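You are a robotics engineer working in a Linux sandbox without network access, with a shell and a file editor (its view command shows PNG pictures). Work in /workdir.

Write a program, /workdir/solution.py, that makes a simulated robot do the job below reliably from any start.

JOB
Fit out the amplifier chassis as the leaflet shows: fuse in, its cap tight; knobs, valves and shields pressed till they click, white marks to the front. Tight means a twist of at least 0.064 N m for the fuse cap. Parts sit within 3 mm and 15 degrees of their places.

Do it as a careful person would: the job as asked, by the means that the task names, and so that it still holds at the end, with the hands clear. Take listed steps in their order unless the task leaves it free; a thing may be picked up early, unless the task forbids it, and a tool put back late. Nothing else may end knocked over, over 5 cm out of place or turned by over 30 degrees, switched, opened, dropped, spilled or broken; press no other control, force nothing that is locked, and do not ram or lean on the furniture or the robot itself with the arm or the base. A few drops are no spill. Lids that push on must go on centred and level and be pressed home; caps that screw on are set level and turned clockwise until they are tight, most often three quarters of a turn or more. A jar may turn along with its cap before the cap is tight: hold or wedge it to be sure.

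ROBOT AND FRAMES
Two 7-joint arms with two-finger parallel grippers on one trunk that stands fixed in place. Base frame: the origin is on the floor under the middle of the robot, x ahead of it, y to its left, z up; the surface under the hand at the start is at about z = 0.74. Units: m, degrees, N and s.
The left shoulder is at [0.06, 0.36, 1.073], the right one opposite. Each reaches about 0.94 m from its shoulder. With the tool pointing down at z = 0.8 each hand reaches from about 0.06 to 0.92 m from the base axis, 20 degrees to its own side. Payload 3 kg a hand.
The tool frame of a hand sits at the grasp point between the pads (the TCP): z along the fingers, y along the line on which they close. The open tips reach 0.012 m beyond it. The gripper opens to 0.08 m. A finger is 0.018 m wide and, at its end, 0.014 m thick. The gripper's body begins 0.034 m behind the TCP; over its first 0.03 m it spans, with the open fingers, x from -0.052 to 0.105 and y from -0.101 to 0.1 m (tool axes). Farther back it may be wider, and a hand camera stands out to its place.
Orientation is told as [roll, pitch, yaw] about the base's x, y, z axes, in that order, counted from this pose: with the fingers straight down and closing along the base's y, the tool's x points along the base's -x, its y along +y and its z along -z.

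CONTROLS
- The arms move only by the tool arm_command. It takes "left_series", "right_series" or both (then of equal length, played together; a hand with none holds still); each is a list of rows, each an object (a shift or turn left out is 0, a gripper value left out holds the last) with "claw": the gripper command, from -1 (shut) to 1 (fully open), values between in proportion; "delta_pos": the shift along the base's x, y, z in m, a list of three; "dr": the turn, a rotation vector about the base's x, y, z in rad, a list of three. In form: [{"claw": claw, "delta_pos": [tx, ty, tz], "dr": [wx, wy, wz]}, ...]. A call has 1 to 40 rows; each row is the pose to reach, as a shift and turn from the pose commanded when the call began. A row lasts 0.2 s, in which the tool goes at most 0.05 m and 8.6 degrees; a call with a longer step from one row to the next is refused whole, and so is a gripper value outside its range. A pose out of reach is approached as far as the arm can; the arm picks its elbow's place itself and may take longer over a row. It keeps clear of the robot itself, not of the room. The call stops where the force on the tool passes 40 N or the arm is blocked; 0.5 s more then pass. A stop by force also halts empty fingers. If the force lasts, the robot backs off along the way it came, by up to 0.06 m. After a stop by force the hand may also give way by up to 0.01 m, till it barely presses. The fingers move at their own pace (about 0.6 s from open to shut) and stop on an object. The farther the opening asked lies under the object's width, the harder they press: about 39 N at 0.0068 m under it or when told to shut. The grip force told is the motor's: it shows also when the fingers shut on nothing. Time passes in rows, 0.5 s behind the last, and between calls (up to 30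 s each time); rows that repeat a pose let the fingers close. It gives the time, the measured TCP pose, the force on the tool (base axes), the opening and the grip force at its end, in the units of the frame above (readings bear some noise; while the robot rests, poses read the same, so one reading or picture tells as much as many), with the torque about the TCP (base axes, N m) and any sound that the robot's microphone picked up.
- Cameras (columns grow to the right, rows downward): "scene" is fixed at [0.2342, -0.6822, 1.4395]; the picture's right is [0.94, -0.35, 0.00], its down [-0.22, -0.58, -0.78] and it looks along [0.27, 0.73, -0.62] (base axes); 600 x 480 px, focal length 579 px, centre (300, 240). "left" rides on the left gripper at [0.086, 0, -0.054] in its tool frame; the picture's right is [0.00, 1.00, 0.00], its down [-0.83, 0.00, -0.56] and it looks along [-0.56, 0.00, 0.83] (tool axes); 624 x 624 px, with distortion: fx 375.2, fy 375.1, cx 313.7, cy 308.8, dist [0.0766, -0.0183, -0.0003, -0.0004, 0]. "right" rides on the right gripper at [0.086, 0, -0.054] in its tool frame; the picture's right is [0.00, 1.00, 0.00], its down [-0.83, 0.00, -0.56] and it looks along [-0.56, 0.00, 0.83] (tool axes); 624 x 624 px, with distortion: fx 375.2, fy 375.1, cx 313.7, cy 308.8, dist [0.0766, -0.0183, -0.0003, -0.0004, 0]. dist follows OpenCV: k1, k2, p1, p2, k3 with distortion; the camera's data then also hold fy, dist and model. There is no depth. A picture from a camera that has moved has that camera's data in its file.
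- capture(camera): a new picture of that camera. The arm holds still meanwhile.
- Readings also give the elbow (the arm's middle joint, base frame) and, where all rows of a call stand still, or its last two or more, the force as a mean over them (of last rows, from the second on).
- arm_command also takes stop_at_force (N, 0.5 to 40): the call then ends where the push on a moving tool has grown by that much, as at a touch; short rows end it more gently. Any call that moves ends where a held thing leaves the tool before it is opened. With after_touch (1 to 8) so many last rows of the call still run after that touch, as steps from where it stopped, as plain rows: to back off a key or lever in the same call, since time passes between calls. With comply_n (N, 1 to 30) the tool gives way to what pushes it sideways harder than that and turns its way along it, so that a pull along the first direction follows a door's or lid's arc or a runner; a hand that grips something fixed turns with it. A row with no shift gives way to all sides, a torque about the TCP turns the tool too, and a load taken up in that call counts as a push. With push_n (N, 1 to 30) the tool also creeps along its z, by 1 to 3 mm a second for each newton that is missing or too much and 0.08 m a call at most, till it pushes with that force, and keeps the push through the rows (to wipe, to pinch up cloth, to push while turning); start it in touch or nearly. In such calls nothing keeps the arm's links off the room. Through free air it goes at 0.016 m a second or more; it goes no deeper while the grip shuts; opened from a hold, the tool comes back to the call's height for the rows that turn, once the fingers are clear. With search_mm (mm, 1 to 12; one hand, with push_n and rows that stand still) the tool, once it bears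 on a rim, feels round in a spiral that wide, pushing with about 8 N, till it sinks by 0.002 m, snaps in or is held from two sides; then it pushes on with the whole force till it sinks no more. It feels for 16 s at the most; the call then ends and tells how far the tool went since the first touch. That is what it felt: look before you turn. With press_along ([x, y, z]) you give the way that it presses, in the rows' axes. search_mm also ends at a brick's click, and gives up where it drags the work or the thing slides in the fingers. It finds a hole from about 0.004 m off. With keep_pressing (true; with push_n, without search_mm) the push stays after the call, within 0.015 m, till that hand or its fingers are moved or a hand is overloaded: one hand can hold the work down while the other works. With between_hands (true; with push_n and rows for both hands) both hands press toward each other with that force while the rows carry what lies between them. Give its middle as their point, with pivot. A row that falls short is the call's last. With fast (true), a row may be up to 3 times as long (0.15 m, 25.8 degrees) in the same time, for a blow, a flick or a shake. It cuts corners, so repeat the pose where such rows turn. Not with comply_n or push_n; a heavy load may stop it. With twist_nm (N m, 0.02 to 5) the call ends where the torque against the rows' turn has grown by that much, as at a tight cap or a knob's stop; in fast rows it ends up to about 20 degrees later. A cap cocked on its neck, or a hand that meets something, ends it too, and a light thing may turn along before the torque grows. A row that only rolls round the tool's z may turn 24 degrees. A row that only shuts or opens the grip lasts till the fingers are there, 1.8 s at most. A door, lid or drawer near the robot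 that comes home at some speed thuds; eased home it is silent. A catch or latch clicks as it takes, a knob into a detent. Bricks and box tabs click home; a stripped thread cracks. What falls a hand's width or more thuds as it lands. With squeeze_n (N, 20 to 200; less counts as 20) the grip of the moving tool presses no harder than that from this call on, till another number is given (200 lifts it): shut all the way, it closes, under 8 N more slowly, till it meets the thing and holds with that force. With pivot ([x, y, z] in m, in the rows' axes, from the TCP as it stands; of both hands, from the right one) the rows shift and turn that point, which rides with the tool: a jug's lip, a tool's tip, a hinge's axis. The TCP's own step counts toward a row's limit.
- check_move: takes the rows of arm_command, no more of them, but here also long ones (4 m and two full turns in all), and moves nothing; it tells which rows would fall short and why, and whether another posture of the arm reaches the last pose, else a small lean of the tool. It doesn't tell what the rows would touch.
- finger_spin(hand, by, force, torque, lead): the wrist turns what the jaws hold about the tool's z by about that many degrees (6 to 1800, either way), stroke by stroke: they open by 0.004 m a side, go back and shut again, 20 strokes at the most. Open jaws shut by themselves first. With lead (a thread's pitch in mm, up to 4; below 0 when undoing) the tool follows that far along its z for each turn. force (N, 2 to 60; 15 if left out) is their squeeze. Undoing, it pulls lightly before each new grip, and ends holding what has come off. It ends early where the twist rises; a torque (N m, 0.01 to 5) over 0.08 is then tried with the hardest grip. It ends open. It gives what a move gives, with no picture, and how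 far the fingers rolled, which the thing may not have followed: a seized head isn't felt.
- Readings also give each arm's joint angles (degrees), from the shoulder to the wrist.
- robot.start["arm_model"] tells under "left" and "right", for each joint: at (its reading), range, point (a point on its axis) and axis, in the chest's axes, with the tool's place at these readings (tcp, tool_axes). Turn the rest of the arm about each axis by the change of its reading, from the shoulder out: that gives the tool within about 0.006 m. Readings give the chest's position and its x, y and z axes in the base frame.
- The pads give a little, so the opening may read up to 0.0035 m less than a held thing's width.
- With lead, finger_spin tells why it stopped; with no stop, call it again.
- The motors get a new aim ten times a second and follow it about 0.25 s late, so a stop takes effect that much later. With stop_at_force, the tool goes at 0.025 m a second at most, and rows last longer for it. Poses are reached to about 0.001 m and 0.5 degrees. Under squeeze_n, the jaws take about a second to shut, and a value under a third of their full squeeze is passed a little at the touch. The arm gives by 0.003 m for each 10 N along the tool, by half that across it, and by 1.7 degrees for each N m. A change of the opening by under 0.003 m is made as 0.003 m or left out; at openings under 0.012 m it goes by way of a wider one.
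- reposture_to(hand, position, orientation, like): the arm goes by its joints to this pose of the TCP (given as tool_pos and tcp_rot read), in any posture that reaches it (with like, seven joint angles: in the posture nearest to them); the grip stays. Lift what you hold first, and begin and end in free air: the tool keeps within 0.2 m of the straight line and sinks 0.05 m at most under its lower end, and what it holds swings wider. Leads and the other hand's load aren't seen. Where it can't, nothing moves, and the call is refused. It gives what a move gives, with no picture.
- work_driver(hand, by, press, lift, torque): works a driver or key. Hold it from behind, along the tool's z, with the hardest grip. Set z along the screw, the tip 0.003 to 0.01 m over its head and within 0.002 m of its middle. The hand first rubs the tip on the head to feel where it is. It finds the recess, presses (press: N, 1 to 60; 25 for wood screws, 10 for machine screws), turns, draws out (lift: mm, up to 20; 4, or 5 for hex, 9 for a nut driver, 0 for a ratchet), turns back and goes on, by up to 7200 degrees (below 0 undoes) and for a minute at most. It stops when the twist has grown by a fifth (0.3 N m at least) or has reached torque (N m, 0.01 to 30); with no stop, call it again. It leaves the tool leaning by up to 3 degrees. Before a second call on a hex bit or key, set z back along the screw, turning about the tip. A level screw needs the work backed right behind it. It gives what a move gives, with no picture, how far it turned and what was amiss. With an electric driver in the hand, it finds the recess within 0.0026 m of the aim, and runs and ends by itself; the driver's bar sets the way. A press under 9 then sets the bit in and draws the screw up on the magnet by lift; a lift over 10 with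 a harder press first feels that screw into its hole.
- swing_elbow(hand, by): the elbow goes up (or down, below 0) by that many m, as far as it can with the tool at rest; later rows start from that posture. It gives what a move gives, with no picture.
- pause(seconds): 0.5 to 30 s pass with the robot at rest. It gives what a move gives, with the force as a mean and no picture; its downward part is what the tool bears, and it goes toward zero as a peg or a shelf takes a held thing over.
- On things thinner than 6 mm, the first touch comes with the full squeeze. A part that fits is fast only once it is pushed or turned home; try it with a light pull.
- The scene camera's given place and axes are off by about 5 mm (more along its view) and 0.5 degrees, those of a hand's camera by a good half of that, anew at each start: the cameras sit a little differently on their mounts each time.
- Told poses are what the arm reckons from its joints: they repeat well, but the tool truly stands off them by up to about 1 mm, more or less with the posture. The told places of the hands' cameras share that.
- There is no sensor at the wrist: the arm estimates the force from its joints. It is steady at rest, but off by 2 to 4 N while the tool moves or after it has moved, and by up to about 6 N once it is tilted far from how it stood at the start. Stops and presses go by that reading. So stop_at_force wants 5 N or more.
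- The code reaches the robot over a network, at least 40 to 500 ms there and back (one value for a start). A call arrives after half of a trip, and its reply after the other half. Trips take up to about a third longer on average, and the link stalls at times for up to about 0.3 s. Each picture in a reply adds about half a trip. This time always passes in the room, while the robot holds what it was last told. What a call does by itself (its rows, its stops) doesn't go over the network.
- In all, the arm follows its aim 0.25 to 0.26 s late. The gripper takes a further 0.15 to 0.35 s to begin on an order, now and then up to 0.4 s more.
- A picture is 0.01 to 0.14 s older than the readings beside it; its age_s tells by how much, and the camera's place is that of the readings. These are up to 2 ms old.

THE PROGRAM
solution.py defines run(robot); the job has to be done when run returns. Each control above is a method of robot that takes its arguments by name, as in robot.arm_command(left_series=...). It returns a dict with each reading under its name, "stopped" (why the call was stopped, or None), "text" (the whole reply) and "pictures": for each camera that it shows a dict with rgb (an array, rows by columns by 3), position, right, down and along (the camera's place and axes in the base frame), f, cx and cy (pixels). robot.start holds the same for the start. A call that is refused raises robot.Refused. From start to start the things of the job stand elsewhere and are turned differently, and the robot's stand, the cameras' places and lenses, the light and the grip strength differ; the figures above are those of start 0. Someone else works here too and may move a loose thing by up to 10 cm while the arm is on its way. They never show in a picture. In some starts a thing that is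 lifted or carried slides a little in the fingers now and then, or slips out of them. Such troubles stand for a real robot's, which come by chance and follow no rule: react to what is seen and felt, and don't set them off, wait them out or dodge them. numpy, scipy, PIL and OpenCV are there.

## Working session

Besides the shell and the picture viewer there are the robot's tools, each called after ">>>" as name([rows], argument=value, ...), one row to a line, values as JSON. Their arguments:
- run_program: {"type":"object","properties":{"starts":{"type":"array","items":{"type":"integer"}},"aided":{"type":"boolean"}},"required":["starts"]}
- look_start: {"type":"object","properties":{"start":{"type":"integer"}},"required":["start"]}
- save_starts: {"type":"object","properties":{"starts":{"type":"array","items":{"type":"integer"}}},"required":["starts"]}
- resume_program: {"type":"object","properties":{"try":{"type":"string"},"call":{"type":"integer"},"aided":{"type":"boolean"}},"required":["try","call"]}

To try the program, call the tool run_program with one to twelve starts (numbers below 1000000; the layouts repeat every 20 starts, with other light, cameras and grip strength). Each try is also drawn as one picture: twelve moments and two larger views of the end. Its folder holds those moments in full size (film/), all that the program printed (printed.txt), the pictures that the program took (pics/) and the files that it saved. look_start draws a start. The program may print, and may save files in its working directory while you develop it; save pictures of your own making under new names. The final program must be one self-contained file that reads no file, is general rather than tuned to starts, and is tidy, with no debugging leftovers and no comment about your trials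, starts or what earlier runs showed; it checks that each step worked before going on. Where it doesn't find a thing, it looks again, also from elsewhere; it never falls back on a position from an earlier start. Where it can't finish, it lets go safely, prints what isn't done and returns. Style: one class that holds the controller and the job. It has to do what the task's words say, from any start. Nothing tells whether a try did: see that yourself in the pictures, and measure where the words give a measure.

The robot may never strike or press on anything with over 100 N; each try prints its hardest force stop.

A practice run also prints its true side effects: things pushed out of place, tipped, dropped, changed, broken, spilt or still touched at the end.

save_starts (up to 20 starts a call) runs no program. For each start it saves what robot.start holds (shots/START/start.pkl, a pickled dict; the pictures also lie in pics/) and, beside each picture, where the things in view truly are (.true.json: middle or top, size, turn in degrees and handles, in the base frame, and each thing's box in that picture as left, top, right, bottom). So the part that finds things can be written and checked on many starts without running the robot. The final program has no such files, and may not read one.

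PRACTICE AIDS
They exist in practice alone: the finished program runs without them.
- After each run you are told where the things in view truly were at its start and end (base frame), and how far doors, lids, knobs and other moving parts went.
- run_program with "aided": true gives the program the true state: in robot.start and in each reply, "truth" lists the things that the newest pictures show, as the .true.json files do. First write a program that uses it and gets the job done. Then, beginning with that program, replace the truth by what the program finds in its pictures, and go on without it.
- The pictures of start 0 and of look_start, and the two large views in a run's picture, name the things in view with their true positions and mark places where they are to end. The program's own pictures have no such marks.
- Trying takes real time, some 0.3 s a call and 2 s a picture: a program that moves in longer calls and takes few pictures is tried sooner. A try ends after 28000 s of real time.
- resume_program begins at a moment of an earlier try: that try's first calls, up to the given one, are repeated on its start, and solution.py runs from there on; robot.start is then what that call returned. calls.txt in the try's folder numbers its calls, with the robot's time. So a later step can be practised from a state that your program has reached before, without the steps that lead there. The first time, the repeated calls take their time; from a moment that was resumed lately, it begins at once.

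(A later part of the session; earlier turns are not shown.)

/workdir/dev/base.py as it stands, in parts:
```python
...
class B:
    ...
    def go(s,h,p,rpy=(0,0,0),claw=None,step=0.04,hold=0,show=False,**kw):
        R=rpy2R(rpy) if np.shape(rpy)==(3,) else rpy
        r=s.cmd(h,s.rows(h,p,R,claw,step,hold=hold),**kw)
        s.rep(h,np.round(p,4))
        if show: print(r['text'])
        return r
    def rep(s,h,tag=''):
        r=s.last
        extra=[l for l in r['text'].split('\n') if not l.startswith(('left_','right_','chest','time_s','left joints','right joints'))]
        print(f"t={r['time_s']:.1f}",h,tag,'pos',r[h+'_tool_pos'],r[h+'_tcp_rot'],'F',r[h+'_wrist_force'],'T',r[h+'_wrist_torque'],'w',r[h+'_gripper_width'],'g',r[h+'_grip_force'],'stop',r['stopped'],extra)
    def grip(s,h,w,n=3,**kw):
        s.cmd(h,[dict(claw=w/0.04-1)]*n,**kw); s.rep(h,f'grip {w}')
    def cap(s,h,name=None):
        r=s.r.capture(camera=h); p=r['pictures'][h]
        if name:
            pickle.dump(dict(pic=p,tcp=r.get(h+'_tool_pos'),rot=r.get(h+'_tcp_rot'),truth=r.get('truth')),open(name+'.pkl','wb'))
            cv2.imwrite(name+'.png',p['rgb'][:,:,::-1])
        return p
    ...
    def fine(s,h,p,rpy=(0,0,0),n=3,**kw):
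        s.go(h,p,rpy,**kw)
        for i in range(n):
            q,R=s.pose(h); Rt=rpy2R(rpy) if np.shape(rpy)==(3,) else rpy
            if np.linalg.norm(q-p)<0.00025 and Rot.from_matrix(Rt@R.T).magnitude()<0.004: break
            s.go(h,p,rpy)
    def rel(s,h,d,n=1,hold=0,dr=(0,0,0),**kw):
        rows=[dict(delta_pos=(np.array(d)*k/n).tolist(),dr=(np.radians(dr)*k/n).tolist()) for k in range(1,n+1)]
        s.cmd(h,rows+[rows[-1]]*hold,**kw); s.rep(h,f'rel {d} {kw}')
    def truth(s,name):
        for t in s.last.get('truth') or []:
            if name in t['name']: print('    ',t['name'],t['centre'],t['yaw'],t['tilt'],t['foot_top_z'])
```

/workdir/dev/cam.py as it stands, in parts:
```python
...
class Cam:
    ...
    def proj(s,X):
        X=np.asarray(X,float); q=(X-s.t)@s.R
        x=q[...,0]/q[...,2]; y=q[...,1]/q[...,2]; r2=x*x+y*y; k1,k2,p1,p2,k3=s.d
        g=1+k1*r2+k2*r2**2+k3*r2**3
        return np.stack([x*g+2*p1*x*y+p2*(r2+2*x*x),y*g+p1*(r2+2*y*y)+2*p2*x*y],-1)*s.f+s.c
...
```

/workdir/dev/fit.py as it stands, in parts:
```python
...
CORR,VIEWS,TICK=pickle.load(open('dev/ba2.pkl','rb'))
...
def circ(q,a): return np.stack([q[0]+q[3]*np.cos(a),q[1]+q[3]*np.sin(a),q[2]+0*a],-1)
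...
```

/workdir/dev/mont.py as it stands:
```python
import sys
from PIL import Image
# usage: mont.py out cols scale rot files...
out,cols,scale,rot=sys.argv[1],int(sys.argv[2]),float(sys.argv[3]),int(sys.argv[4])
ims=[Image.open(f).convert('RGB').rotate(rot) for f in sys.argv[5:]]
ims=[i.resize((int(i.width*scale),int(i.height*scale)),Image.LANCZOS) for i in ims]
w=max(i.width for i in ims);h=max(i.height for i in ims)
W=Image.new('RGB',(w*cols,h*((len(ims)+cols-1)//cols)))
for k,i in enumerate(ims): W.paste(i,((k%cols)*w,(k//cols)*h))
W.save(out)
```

View /workdir/pics/m.png

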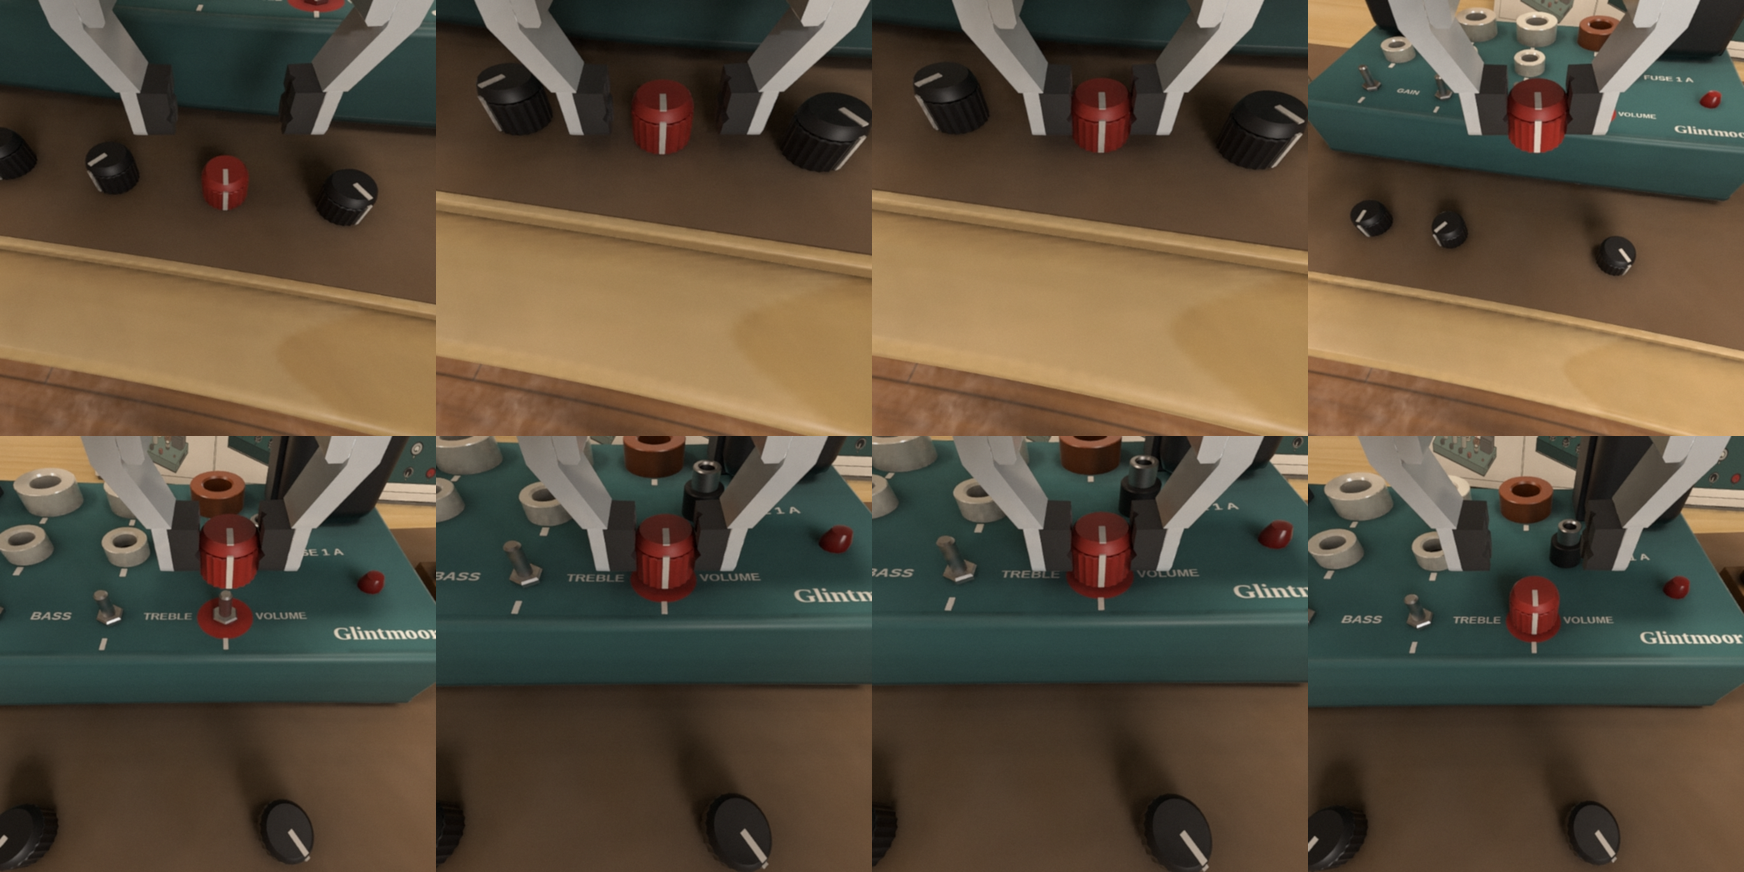

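```bash
cd /workdir; cat dev/base.py > solution.py; cat >> solution.py <<'E'
def run(robot):
    b=B(robot); h='right'
    C=np.array([0.59,0.07,0])
    def pick(h,p,rpy,w,name,zs=0.93):
        p=np.array(p)
        b.go(h,[p[0],p[1],zs],rpy,claw=w/0.04-1)
        b.go(h,p+[0,0,0.02],rpy)
        b.fine(h,p,rpy,n=1)
        b.grip(h,0.0,1); b.cap(h,name+'0')
        b.go(h,[p[0],p[1],p[2]+0.03],rpy,step=0.01)
        b.go(h,[p[0],p[1],zs],rpy); b.cap(h,name+'1')
    def put(h,p,rpy,name,tn,down,forces,w,zs=0.93):
        p=np.array(p)
        b.go(h,[p[0],p[1],zs],rpy)
        b.fine(h,p,rpy,n=2); b.cap(h,name+'2'); b.truth(tn)
        b.rel(h,[0,0,-down],n=10,stop_at_force=7); b.cap(h,name+'3'); b.truth(tn)
        for f in forces:
            b.rel(h,[0,0,0],n=6,push_n=f); b.truth(tn)
        if w:
            b.grip(h,w,1)
            b.rel(h,[0,0,0.05],n=3); b.cap(h,name+'4'); b.truth(tn)
            b.go(h,[p[0],p[1],zs],rpy)
    b.go('left',[0.45,0.5,1.05])
    pick(h,C+[-0.125,-0.305,0.781],(0,0,80),0.025,'f')
    put(h,C+[-0.006,-0.075,0.86],(0,0,0),'f','long fuse',0.024,[],0.02)
    pick(h,C+[0.005,-0.333,0.770],(0,0,80),0.04,'c')
    put(h,C+[-0.006,-0.075,0.865],(0,0,0),'c','cap',0.04,[5],0)
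    r=robot.finger_spin(hand=h,by=720,torque=0.1,lead=1.0); b.last=r; b.rep(h); b.truth('cap'); b.cap(h,'c4')
    b.rel(h,[0,0,0.05],n=3); b.cap(h,'c5')
    b.go(h,[0.5,-0.3,1.0])
    h='left'
    pick(h,C+[-0.13,0.225,0.797],(0,0,0),0.035,'s')
    put(h,C+[-0.006,0.11,0.87],(0,0,0),'s','small',0.035,[8,12,16,20,25],0.032)
    pick(h,C+[-0.13,0.3,0.803],(0,0,0),0.042,'h')
    put(h,C+[-0.006,0.11,0.925],(0,0,0),'h','shield',0.08,[8,12,16,20,25],0.04,zs=0.94)
    b.go(h,[0.45,0.5,1.05])
    h='right'
    pick(h,C+[-0.125,-0.228,0.822],(0,0,-35),0.045,'r',zs=0.97)
    put(h,C+[0.048,-0.052,0.895],(0,0,0),'r','rect',0.035,[8,12,16,20,25,30],0.042,zs=0.97)
    pick(h,C+[-0.055,-0.228,0.838],(0,0,0),0.045,'p',zs=0.99)
    put(h,C+[0.048,0.003,0.91],(0,0,0),'p','power',0.035,[8,12,16,20,25,30],0.042,zs=0.99)
E
```

```text
(no output)
```

>>> run_program(starts=[12], aided=true)

```text
start 12: the program ran to its end; ended at 194 s after 146 calls; force stops 0; side effects: none; picture: runs/007_start12/film.png
truly, at the start (base frame, m): long fuse middle [0.465, -0.235, 0.765], turned -90.0 degrees; black pointer knob middle [0.466, 0.15, 0.757], turned 145.0 degrees; black pointer knob middle [0.45, -0.01, 0.757], turned -55.0 degrees; black pointer knob middle [0.469, 0.091, 0.757], turned -10.0 degrees; red pointer knob middle [0.45, 0.046, 0.757], turned -80.0 degrees; small valve middle [0.46, 0.295, 0.779], turned -90.0 degrees; valve shield middle [0.46, 0.37, 0.779], turned -90.0 degrees; small valve middle [0.52, 0.295, 0.779], turned -120.0 degrees; valve shield middle [0.52, 0.37, 0.779], turned -90.0 degrees; small valve middle [0.58, 0.295, 0.779], turned -75.0 degrees; valve shield middle [0.58, 0.37, 0.779], turned -90.0 degrees; power valve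 middle [0.605, -0.158, 0.8], turned -70.0 degrees; power valve middle [0.535, -0.158, 0.8], turned -90.0 degrees; rectifier valve middle [0.465, -0.158, 0.792], turned -125.0 degrees; fuse cap middle [0.595, -0.263, 0.761], turned -155.0 degrees; amplifier chassis middle [0.59, 0.07, 0.806], turned -90.0 degrees
truly, at the end (base frame, m): black pointer knob middle [0.466, 0.15, 0.757], turned 145.0 degrees; black pointer knob middle [0.45, -0.01, 0.757], turned -55.0 degrees; black pointer knob middle [0.469, 0.091, 0.757], turned -10.0 degrees; red pointer knob middle [0.45, 0.046, 0.757], turned -80.0 degrees; valve shield middle [0.539, 0.255, 0.769], turned 27.0 degrees; small valve middle [0.52, 0.295, 0.779], turned -120.0 degrees; valve shield middle [0.52, 0.37, 0.779], turned -90.0 degrees; small valve middle [0.58, 0.295, 0.779], turned -75.0 degrees; valve shield middle [0.58, 0.37, 0.779], turned -90.0 degrees; power valve middle [0.605, -0.158, 0.8], turned -70.0 degrees; power valve middle [0.585, 0.036, 0.82], turned -61.0 degrees; rectifier valve middle [0.63, -0.003, 0.848], turned -66.0 degrees; fuse cap middle [0.582, -0.013, 0.828], turned 112.0 degrees; amplifier chassis middle [0.589, 0.062, 0.806], turned -91.0 degrees; brown parts board middle [0.55, 0.07, 0.752], turned -90.0 degrees; leaflet middle [0.844, 0.032, 0.873], turned -94.0 degrees
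force on the tool changed by as much as was asked; the commanded pose now lies on the row's line, as far along as the tool got"]
     power valve [0.605, -0.159, 0.8] -70.0 0 [0.751, 0.85]
     power valve [0.638, 0.071, 0.864] -90.0 1 [0.814, 0.913]
t=181.4 right rel [0, 0, 0] {'push_n': 8} pos [0.6385, 0.0728, 0.9014] [0.0, 0.1, -0.2] F [-1.4, -1.8, 8.3] T [0.01, 0.12, 0.17] w 0.0289 g 34.6 stop None []
     power valve [0.605, -0.159, 0.8] -70.0 0 [0.751, 0.85]
     power valve [0.638, 0.072, 0.864] -90.0 1 [0.814, 0.913]
t=183.2 right rel [0, 0, 0] {'push_n': 12} pos [0.6386, 0.0727, 0.9014] [0.2, 0.0, -0.2] F [-1.0, -1.2, 11.3] T [0.15, 0.05, 0.17] w 0.0289 g 35.0 stop None []
     power valve [0.605, -0.159, 0.8] -70.0 0 [0.751, 0.85]
     power valve [0.638, 0.072, 0.864] -90.0 1 [0.814, 0.913]
t=184.9 right rel [0, 0, 0] {'push_n': 16} pos [0.6389, 0.0728, 0.9014] [0.2, -0.1, -0.2] F [-1.1, -2.0, 14.7] T [0.2, 0.09, 0.19] w 0.0289 g 35.1 stop None []
     power valve [0.605, -0.159, 0.8] -70.0 0 [0.751, 0.85]
     power valve [0.638, 0.072, 0.864] -90.0 1 [0.814, 0.913]
t=186.7 right rel [0, 0, 0] {'push_n': 20} pos [0.6389, 0.0729, 0.9013] [0.1, -0.2, -0.2] F [-1.0, -2.8, 19.9] T [0.09, 0.09, 0.19] w 0.0289 g 35.0 stop None []
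     power valve [0.605, -0.158, 0.8] -70.0 0 [0.751, 0.85]
     power valve [0.638, 0.072, 0.864] -90.0 1 [0.814, 0.913]
t=188.4 right rel [0, 0, 0] {'push_n': 25} pos [0.6393, 0.0728, 0.9013] [0.1, -0.2, -0.2] F [-1.9, -3.6, 25.3] T [0.05, 0.11, 0.19] w 0.0289 g 34.8 stop None []
     power valve [0.605, -0.158, 0.8] -70.0 0 [0.751, 0.85]
     power valve [0.638, 0.072, 0.864] -90.0 1 [0.814, 0.913]
t=190.2 right rel [0, 0, 0] {'push_n': 30} pos [0.6399, 0.0732, 0.9014] [0.0, -0.3, -0.2] F [-2.6, -4.2, 29.3] T [0.0, 0.11, 0.16] w 0.0289 g 35.0 stop None []
     power valve [0.605, -0.158, 0.8] -70.0 0 [0.751, 0.85]
     power valve [0.639, 0.072, 0.864] -90.0 1 [0.814, 0.914]
t=191.6 right grip 0.042 pos [0.6406, 0.0733, 0.9011] [0.0, -0.2, -0.2] F [0.3, -0.9, -0.4] T [0.18, -0.17, 0.1] w 0.0422 g 0.0 stop None []
t=192.7 right rel [0, 0, 0.05] {} pos [0.6381, 0.0731, 0.9338] [0.0, -0.3, -0.2] F [0.3, 0.0, -1.8] T [-0.02, 0.05, 0.06] w 0.0422 g 0.1 stop None []
     power valve [0.605, -0.158, 0.8] -70.0 0 [0.751, 0.85]
     power valve [0.61, 0.03, 0.845] -74.0 58 [0.8, 0.891]
t=193.8 right [0.638 0.073 0.99 ] pos [0.638, 0.073, 0.9901] [-0.2, 0.2, 0.1] F [0.6, -0.7, -1.0] T [0.16, 0.05, 0.26] w 0.0422 g 0.0 stop None []
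```

```bash
cd /workdir; d=$(ls -d runs/* | tail -1); grep -v "^t=[0-9.]* [a-z]* \[" $d/printed.txt | grep -v "0.779\] \|0.779\] " | grep -v "0.8\] " | sed 's/the force on the tool changed by as much.*got//; s/T \[[^]]*\]//' | cut -c1-330; cd $d; python3 ../../dev/mont.py ../../pics/m.png 6 0.5 180 f?.png c0.png  c[1-5].png s0.png s[1-4].png h[01].png h[2-4].png r[0-2].png r[34].png p?.png
```

```text
t=8.5 right grip 0.0 pos [0.4651, -0.2348, 0.7812] [0.0, -0.1, 79.6] F [0.3, -1.4, 0.2]  w 0.0051 g 35.1 stop None []
     long fuse [0.584, -0.004, 0.844] -170.0 0 [0.828, 0.86]
t=19.1 right rel [0, 0, -0.024] {'stop_at_force': 7} pos [0.5837, -0.0046, 0.836] [0.1, -0.4, 0.1] F [-0.6, -0.9, -0.2]  w 0.0051 g 34.9 stop None []
     long fuse [0.584, -0.005, 0.82] -170.0 0 [0.804, 0.836]
t=20.4 right grip 0.02 pos [0.5836, -0.0046, 0.8359] [0.1, -0.4, 0.1] F [-0.6, -0.8, -0.2]  w 0.0201 g 0.0 stop None []
t=21.6 right rel [0, 0, 0.05] {} pos [0.5838, -0.0051, 0.886] [0.1, -0.4, 0.1] F [-0.2, -0.4, 1.5]  w 0.0201 g 0.1 stop None []
     long fuse [0.584, -0.005, 0.817] -169.0 0 [0.801, 0.833]
t=29.5 right grip 0.0 pos [0.5951, -0.2629, 0.769] [-0.3, 0.0, 80.3] F [0.2, -0.2, 0.5]  w 0.0201 g 35.3 stop None []
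     fuse cap [0.584, -0.006, 0.857] 124.0 0 [0.845, 0.869]
t=40.5 right rel [0, 0, -0.04] {'stop_at_force': 7} pos [0.5837, -0.005, 0.836] [0.0, -0.1, 0.1] F [1.1, -0.7, -0.7]  w 0.0201 g 35.2 stop stopped in row 10 (right hand): "]
     fuse cap [0.584, -0.005, 0.828] 124.0 0 [0.816, 0.84]
t=42.3 right rel [0, 0, 0] {'push_n': 5} pos [0.5837, -0.005, 0.836] [0.1, 0.0, 0.1] F [-0.7, -1.5, 3.0]  w 0.0201 g 34.8 stop None []
     fuse cap [0.584, -0.005, 0.828] 123.0 0 [0.816, 0.84]
t=70.3 right  pos [0.5813, 0.0104, 0.8358] [1.0, -0.7, -122.2] F [-0.3, -1.7, -0.2]  w 0.0 g 0.1 stop the grip shut on nothing ['fingers rolled: 63.0', 'strokes: 2', 'stopped: the grip shut on nothing']
     fuse cap [0.582, -0.014, 0.828] 112.0 0 [0.816, 0.84]
t=71.6 right rel [0, 0, 0.05] {} pos [0.581, 0.0106, 0.8858] [1.1, -0.6, -122.2] F [-0.8, 0.1, -0.5]  w 0.0 g 0.0 stop None []
t=81.2 left grip 0.0 pos [0.46, 0.2949, 0.7971] [0.1, 0.2, 0.1] F [-0.1, 0.4, -1.9]  w 0.0201 g 34.6 stop None []
     small valve [0.584, 0.18, 0.852] -90.0 0 [0.825, 0.879]
t=89.6 left rel [0, 0, -0.035] {'stop_at_force': 7} pos [0.5841, 0.1805, 0.855] [0.0, 0.2, 0.1] F [-0.9, -0.9, 1.1]  w 0.0201 g 35.0 stop stopped in row 7 (left hand): "]
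     small valve [0.584, 0.18, 0.837] -98.0 0 [0.81, 0.864]
t=91.5 left rel [0, 0, 0] {'push_n': 8} pos [0.5846, 0.1802, 0.855] [0.0, 0.1, 0.1] F [-2.1, -0.4, 7.6]  w 0.0201 g 34.7 stop None []
     small valve [0.585, 0.18, 0.837] -98.0 0 [0.81, 0.864]
t=93.2 left rel [0, 0, 0] {'push_n': 12} pos [0.5848, 0.1802, 0.8553] [0.0, 0.1, 0.1] F [-3.3, -0.6, 13.8]  w 0.0201 g 35.2 stop None []
     small valve [0.585, 0.18, 0.837] -98.0 0 [0.81, 0.864]
t=95.0 left rel [0, 0, 0] {'push_n': 16} pos [0.5849, 0.1801, 0.8553] [0.0, 0.0, 0.1] F [-3.7, -0.5, 15.8]  w 0.0201 g 35.3 stop None []
     small valve [0.585, 0.18, 0.837] -98.0 0 [0.81, 0.864]
t=96.7 left rel [0, 0, 0] {'push_n': 20} pos [0.5853, 0.1802, 0.8554] [0.0, -0.1, 0.1] F [-4.4, -0.2, 19.8]  w 0.0201 g 34.5 stop None []
     small valve [0.585, 0.18, 0.837] -98.0 0 [0.81, 0.864]
t=98.5 left rel [0, 0, 0] {'push_n': 25} pos [0.5856, 0.18, 0.8554] [0.0, -0.3, 0.2] F [-3.7, 0.8, 23.6]  w 0.0201 g 35.3 stop None []
     small valve [0.586, 0.18, 0.837] -98.0 0 [0.81, 0.864]
t=100.0 left grip 0.032 pos [0.5856, 0.18, 0.8553] [0.0, -0.3, 0.2] F [-1.2, -0.1, 1.1]  w 0.032 g 0.0 stop None []
t=101.1 left rel [0, 0, 0.05] {} pos [0.5836, 0.1808, 0.8932] [0.0, -0.3, 0.2] F [-0.1, -0.5, -0.3]  w 0.032 g 0.0 stop None []
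     small valve [0.586, 0.18, 0.837] -98.0 0 [0.81, 0.864]
t=107.7 left grip 0.0 pos [0.4604, 0.3702, 0.8027] [-0.2, -0.3, 0.0] F [-1.5, -0.7, 0.3]  w 0.0286 g 34.9 stop None []
     valve shield [0.584, 0.18, 0.902] -91.0 0 [0.871, 0.932]
t=119.7 left rel [0, 0, -0.08] {'stop_at_force': 7} pos [0.5843, 0.1792, 0.8637] [-0.1, -0.2, -0.5] F [0.3, -0.2, 1.7]  w 0.0286 g 35.1 stop stopped in row 9 (left hand): "]
     valve shield [0.584, 0.179, 0.841] -91.0 0 [0.81, 0.871]
t=121.5 left rel [0, 0, 0] {'push_n': 8} pos [0.5843, 0.1792, 0.8637] [-0.1, -0.2, -0.4] F [-2.1, 0.9, 8.1]  w 0.0286 g 35.7 stop None []
     valve shield [0.584, 0.179, 0.841] -91.0 0 [0.81, 0.871]
t=123.3 left rel [0, 0, 0] {'push_n': 12} pos [0.5844, 0.1792, 0.8637] [-0.1, -0.2, -0.5] F [-3.8, 1.5, 12.5]  w 0.0286 g 34.7 stop None []
     valve shield [0.584, 0.179, 0.841] -91.0 0 [0.81, 0.871]
t=125.0 left rel [0, 0, 0] {'push_n': 16} pos [0.5845, 0.1795, 0.8636] [-0.3, -0.5, -0.5] F [-2.5, 0.3, 13.5]  w 0.0286 g 34.4 stop None []
     valve shield [0.584, 0.179, 0.841] -91.0 0 [0.81, 0.871]
t=126.8 left rel [0, 0, 0] {'push_n': 20} pos [0.5849, 0.1794, 0.8629] [0.0, -0.5, -0.4] F [-5.2, 3.5, 20.4]  w 0.0286 g 34.3 stop None []
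     valve shield [0.584, 0.179, 0.841] -91.0 0 [0.81, 0.871]
t=128.5 left rel [0, 0, 0] {'push_n': 25} pos [0.5848, 0.1795, 0.8629] [-0.2, -0.7, -0.4] F [-5.1, 2.7, 23.9]  w 0.0286 g 34.8 stop None []
     valve shield [0.584, 0.179, 0.84] -91.0 0 [0.81, 0.871]
t=130.3 left grip 0.04 pos [0.5847, 0.1795, 0.8628] [-0.2, -0.7, -0.4] F [0.5, -0.6, -0.5]  w 0.0394 g 0.0 stop None []
t=131.5 left rel [0, 0, 0.05] {} pos [0.5839, 0.1794, 0.901] [-0.2, 0.0, -0.4] F [-0.5, -0.9, -1.2]  w 0.0394 g 0.0 stop None []
     valve shield [0.569, 0.263, 0.778] 135.0 129 [0.745, 0.811]
t=141.2 right grip 0.0 pos [0.465, -0.159, 0.8221] [-0.4, -0.2, -34.9] F [-1.3, -0.3, 0.1]  w 0.0258 g 34.5 stop None []
     rectifier valve [0.638, 0.018, 0.866] -90.0 0 [0.824, 0.907]
t=149.8 right rel [0, 0, -0.035] {'stop_at_force': 7} pos [0.6384, 0.018, 0.8852] [0.0, 0.1, 0.2] F [-0.5, 0.1, 0.2]  w 0.0258 g 34.8 stop stopped in row 5 (right hand): "]
     rectifier valve [0.638, 0.018, 0.856] -90.0 0 [0.814, 0.897]
t=151.6 right rel [0, 0, 0] {'push_n': 8} pos [0.6386, 0.0181, 0.8852] [0.0, 0.0, 0.2] F [-2.1, -0.3, 7.9]  w 0.0258 g 35.2 stop None []
     rectifier valve [0.638, 0.018, 0.856] -90.0 0 [0.814, 0.897]
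t=153.3 right rel [0, 0, 0] {'push_n': 12} pos [0.639, 0.0183, 0.8851] [0.0, 0.0, 0.1] F [-2.9, -0.7, 11.8]  w 0.0258 g 35.5 stop None []
     rectifier valve [0.639, 0.018, 0.856] -90.0 0 [0.814, 0.897]
t=155.1 right rel [0, 0, 0] {'push_n': 16} pos [0.6388, 0.0181, 0.8851] [0.2, -0.3, 0.2] F [-3.1, 0.0, 15.3]  w 0.0258 g 35.0 stop None []
     rectifier valve [0.638, 0.018, 0.855] -90.0 0 [0.814, 0.897]
t=156.8 right rel [0, 0, 0] {'push_n': 20} pos [0.6393, 0.0184, 0.8851] [0.1, -0.2, 0.1] F [-4.3, -0.9, 19.4]  w 0.0258 g 35.1 stop None []
     rectifier valve [0.639, 0.018, 0.855] -90.0 0 [0.814, 0.897]
t=158.6 right rel [0, 0, 0] {'push_n': 25} pos [0.6393, 0.0184, 0.8851] [0.2, -0.4, 0.1] F [-4.3, -0.9, 24.9]  w 0.0258 g 35.3 stop None []
     rectifier valve [0.639, 0.018, 0.855] -90.0 0 [0.814, 0.897]
t=160.3 right rel [0, 0, 0] {'push_n': 30} pos [0.6395, 0.0188, 0.885] [0.2, -0.5, 0.2] F [-4.0, -2.0, 28.5]  w 0.0258 g 34.9 stop None []
     rectifier valve [0.639, 0.019, 0.855] -90.0 0 [0.814, 0.897]
t=162.0 right grip 0.042 pos [0.6402, 0.0183, 0.885] [0.2, -0.5, 0.2] F [-0.9, -0.6, -0.7]  w 0.0422 g 0.1 stop None []
t=163.1 right rel [0, 0, 0.05] {} pos [0.6385, 0.0181, 0.9197] [0.2, -0.1, 0.2] F [-0.9, -1.5, -0.4]  w 0.0422 g 0.1 stop None []
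     rectifier valve [0.64, 0.018, 0.855] -90.0 0 [0.814, 0.897]
t=170.6 right grip 0.0 pos [0.5354, -0.1579, 0.8382] [0.0, 0.1, -0.2] F [1.3, 0.6, -0.4]  w 0.0289 g 35.0 stop None []
     power valve [0.637, 0.072, 0.872] -90.0 1 [0.822, 0.922]
t=179.6 right rel [0, 0, -0.035] {'stop_at_force': 7} pos [0.6382, 0.0721, 0.9013] [-0.1, 0.1, -0.2] F [-0.7, -0.8, -0.7]  w 0.0289 g 34.7 stop stopped in row 5 (right hand): "]
     power valve [0.638, 0.071, 0.864] -90.0 1 [0.814, 0.913]
t=181.4 right rel [0, 0, 0] {'push_n': 8} pos [0.6385, 0.0728, 0.9014] [0.0, 0.1, -0.2] F [-1.4, -1.8, 8.3]  w 0.0289 g 34.6 stop None []
     power valve [0.638, 0.072, 0.864] -90.0 1 [0.814, 0.913]
t=183.2 right rel [0, 0, 0] {'push_n': 12} pos [0.6386, 0.0727, 0.9014] [0.2, 0.0, -0.2] F [-1.0, -1.2, 11.3]  w 0.0289 g 35.0 stop None []
     power valve [0.638, 0.072, 0.864] -90.0 1 [0.814, 0.913]
t=184.9 right rel [0, 0, 0] {'push_n': 16} pos [0.6389, 0.0728, 0.9014] [0.2, -0.1, -0.2] F [-1.1, -2.0, 14.7]  w 0.0289 g 35.1 stop None []
     power valve [0.638, 0.072, 0.864] -90.0 1 [0.814, 0.913]
t=186.7 right rel [0, 0, 0] {'push_n': 20} pos [0.6389, 0.0729, 0.9013] [0.1, -0.2, -0.2] F [-1.0, -2.8, 19.9]  w 0.0289 g 35.0 stop None []
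     power valve [0.638, 0.072, 0.864] -90.0 1 [0.814, 0.913]
t=188.4 right rel [0, 0, 0] {'push_n': 25} pos [0.6393, 0.0728, 0.9013] [0.1, -0.2, -0.2] F [-1.9, -3.6, 25.3]  w 0.0289 g 34.8 stop None []
     power valve [0.638, 0.072, 0.864] -90.0 1 [0.814, 0.913]
t=190.2 right rel [0, 0, 0] {'push_n': 30} pos [0.6399, 0.0732, 0.9014] [0.0, -0.3, -0.2] F [-2.6, -4.2, 29.3]  w 0.0289 g 35.0 stop None []
     power valve [0.639, 0.072, 0.864] -90.0 1 [0.814, 0.914]
t=191.6 right grip 0.042 pos [0.6406, 0.0733, 0.9011] [0.0, -0.2, -0.2] F [0.3, -0.9, -0.4]  w 0.0422 g 0.0 stop None []
t=192.7 right rel [0, 0, 0.05] {} pos [0.6381, 0.0731, 0.9338] [0.0, -0.3, -0.2] F [0.3, 0.0, -1.8]  w 0.0422 g 0.1 stop None []
     power valve [0.61, 0.03, 0.845] -74.0 58 [0.8, 0.891]
```

View /workdir/pics/m.png

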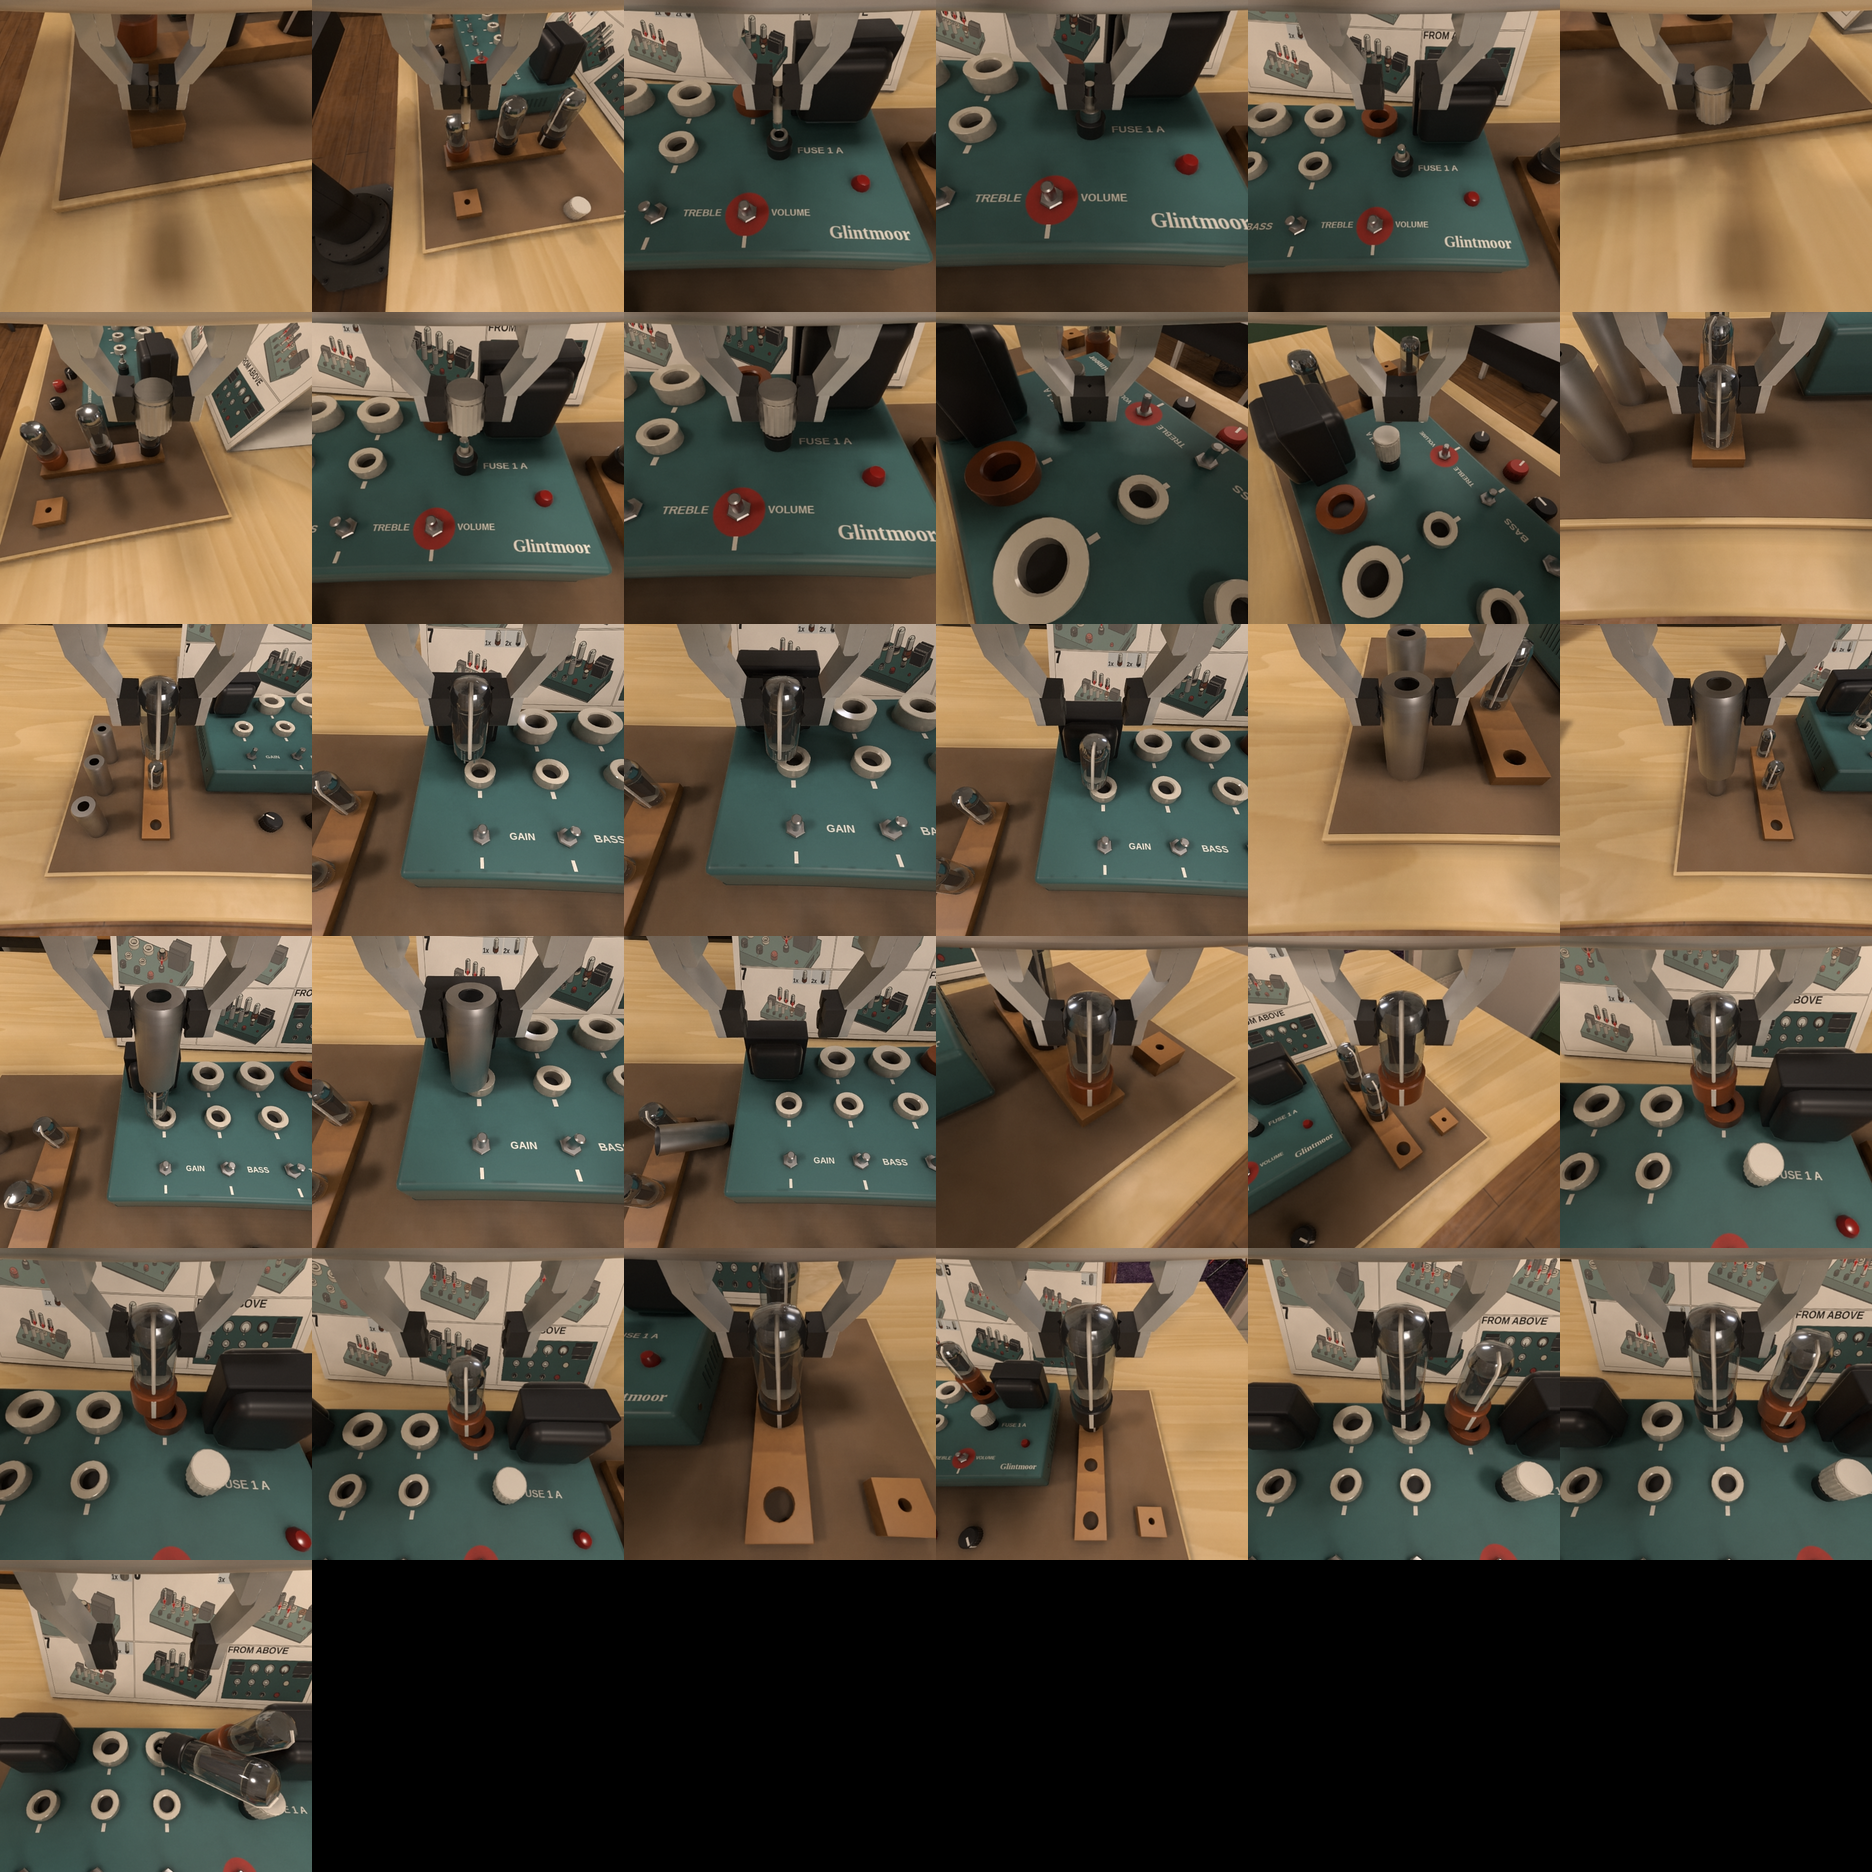

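```bash
cd /workdir; cat > dev/t8.py <<'E'
from fit import *
C=np.array([0.59,0.07,0])
def box(img,c,b,col,S):
    x0,x1,y0,y1,z0,z1=b
    P=np.array([[x,y,z] for x in(x0,x1) for y in(y0,y1) for z in(z0,z1)])+C
    for i in range(8):
        for j in range(i):
            if bin(i^j).count('1')==1:
                u=c.proj(np.linspace(P[i],P[j],10)); cv2.polylines(img,[((u+.5)*S).astype(np.int32)],False,col,1)
def cyl(img,c,x,y,r,z0,z1,col,S):
    for z in (z0,z1):
        u=c.proj(circ([x+C[0],y+C[1],z,r],np.linspace(0,6.29,40))); cv2.polylines(img,[((u+.5)*S).astype(np.int32)],False,col,1)
ims=[]
for f in ['runs/003_start0/r03.pkl','runs/003_start0/r01.pkl','runs/002_start0/chassis.pkl','runs/003_start0/l03.pkl']:
    c=VIEWS[f]; S=1.4; img=cv2.resize((255*(c.rgb/255)**0.6).astype(np.uint8),None,fx=S,fy=S,interpolation=cv2.INTER_CUBIC)
    box(img,c,(0.035,0.063,-0.155,-0.085,0.801,0.863),(255,255,0),S); box(img,c,(0.02,0.078,-0.148,-0.092,0.801,0.857),(0,255,255),S)
    box(img,c,(0.038,0.06,0.097,0.153,0.801,0.849),(255,255,0),S); box(img,c,(0.026,0.072,0.102,0.148,0.801,0.844),(0,255,255),S)
    box(img,c,(-0.08,0.08,-0.16,0.16,0.749,0.801),(255,0,255),S)
    box(img,c,(-0.185,0.105,-0.35,0.35,0.74,0.749),(255,0,255),S)
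    for y in (0.11,0.055,0,-0.055): cyl(img,c,-0.055,y,0.003,0.804,0.817,(0,255,0),S)
    cyl(img,c,-0.006,-0.075,0.006,0.813,0.821,(0,255,0),S); cyl(img,c,-0.034,-0.128,0.005,0.801,0.806,(0,255,0),S)
    ims.append(img[::-1,::-1,::-1])
cv2.imwrite('pics/m.png',np.vstack([np.hstack(ims[:2]),np.hstack(ims[2:])]))
E
python3 dev/t8.py; sed -n 28,48p runs/007_start12/calls.txt
```

```text
28 30.9 s arm_command
29 32.3 s arm_command
30 32.3 s capture
31 35.2 s arm_command
32 36.4 s arm_command
33 37.1 s arm_command
34 37.9 s arm_command
35 37.9 s capture
36 40.5 s arm_command
37 40.5 s capture
38 42.3 s arm_command
39 70.3 s finger_spin
40 70.4 s capture
41 71.6 s arm_command
42 71.6 s capture
43 75.6 s arm_command
44 77.4 s arm_command
45 78.5 s arm_command
46 79.3 s arm_command
47 80.0 s arm_command
48 81.2 s arm_command
```

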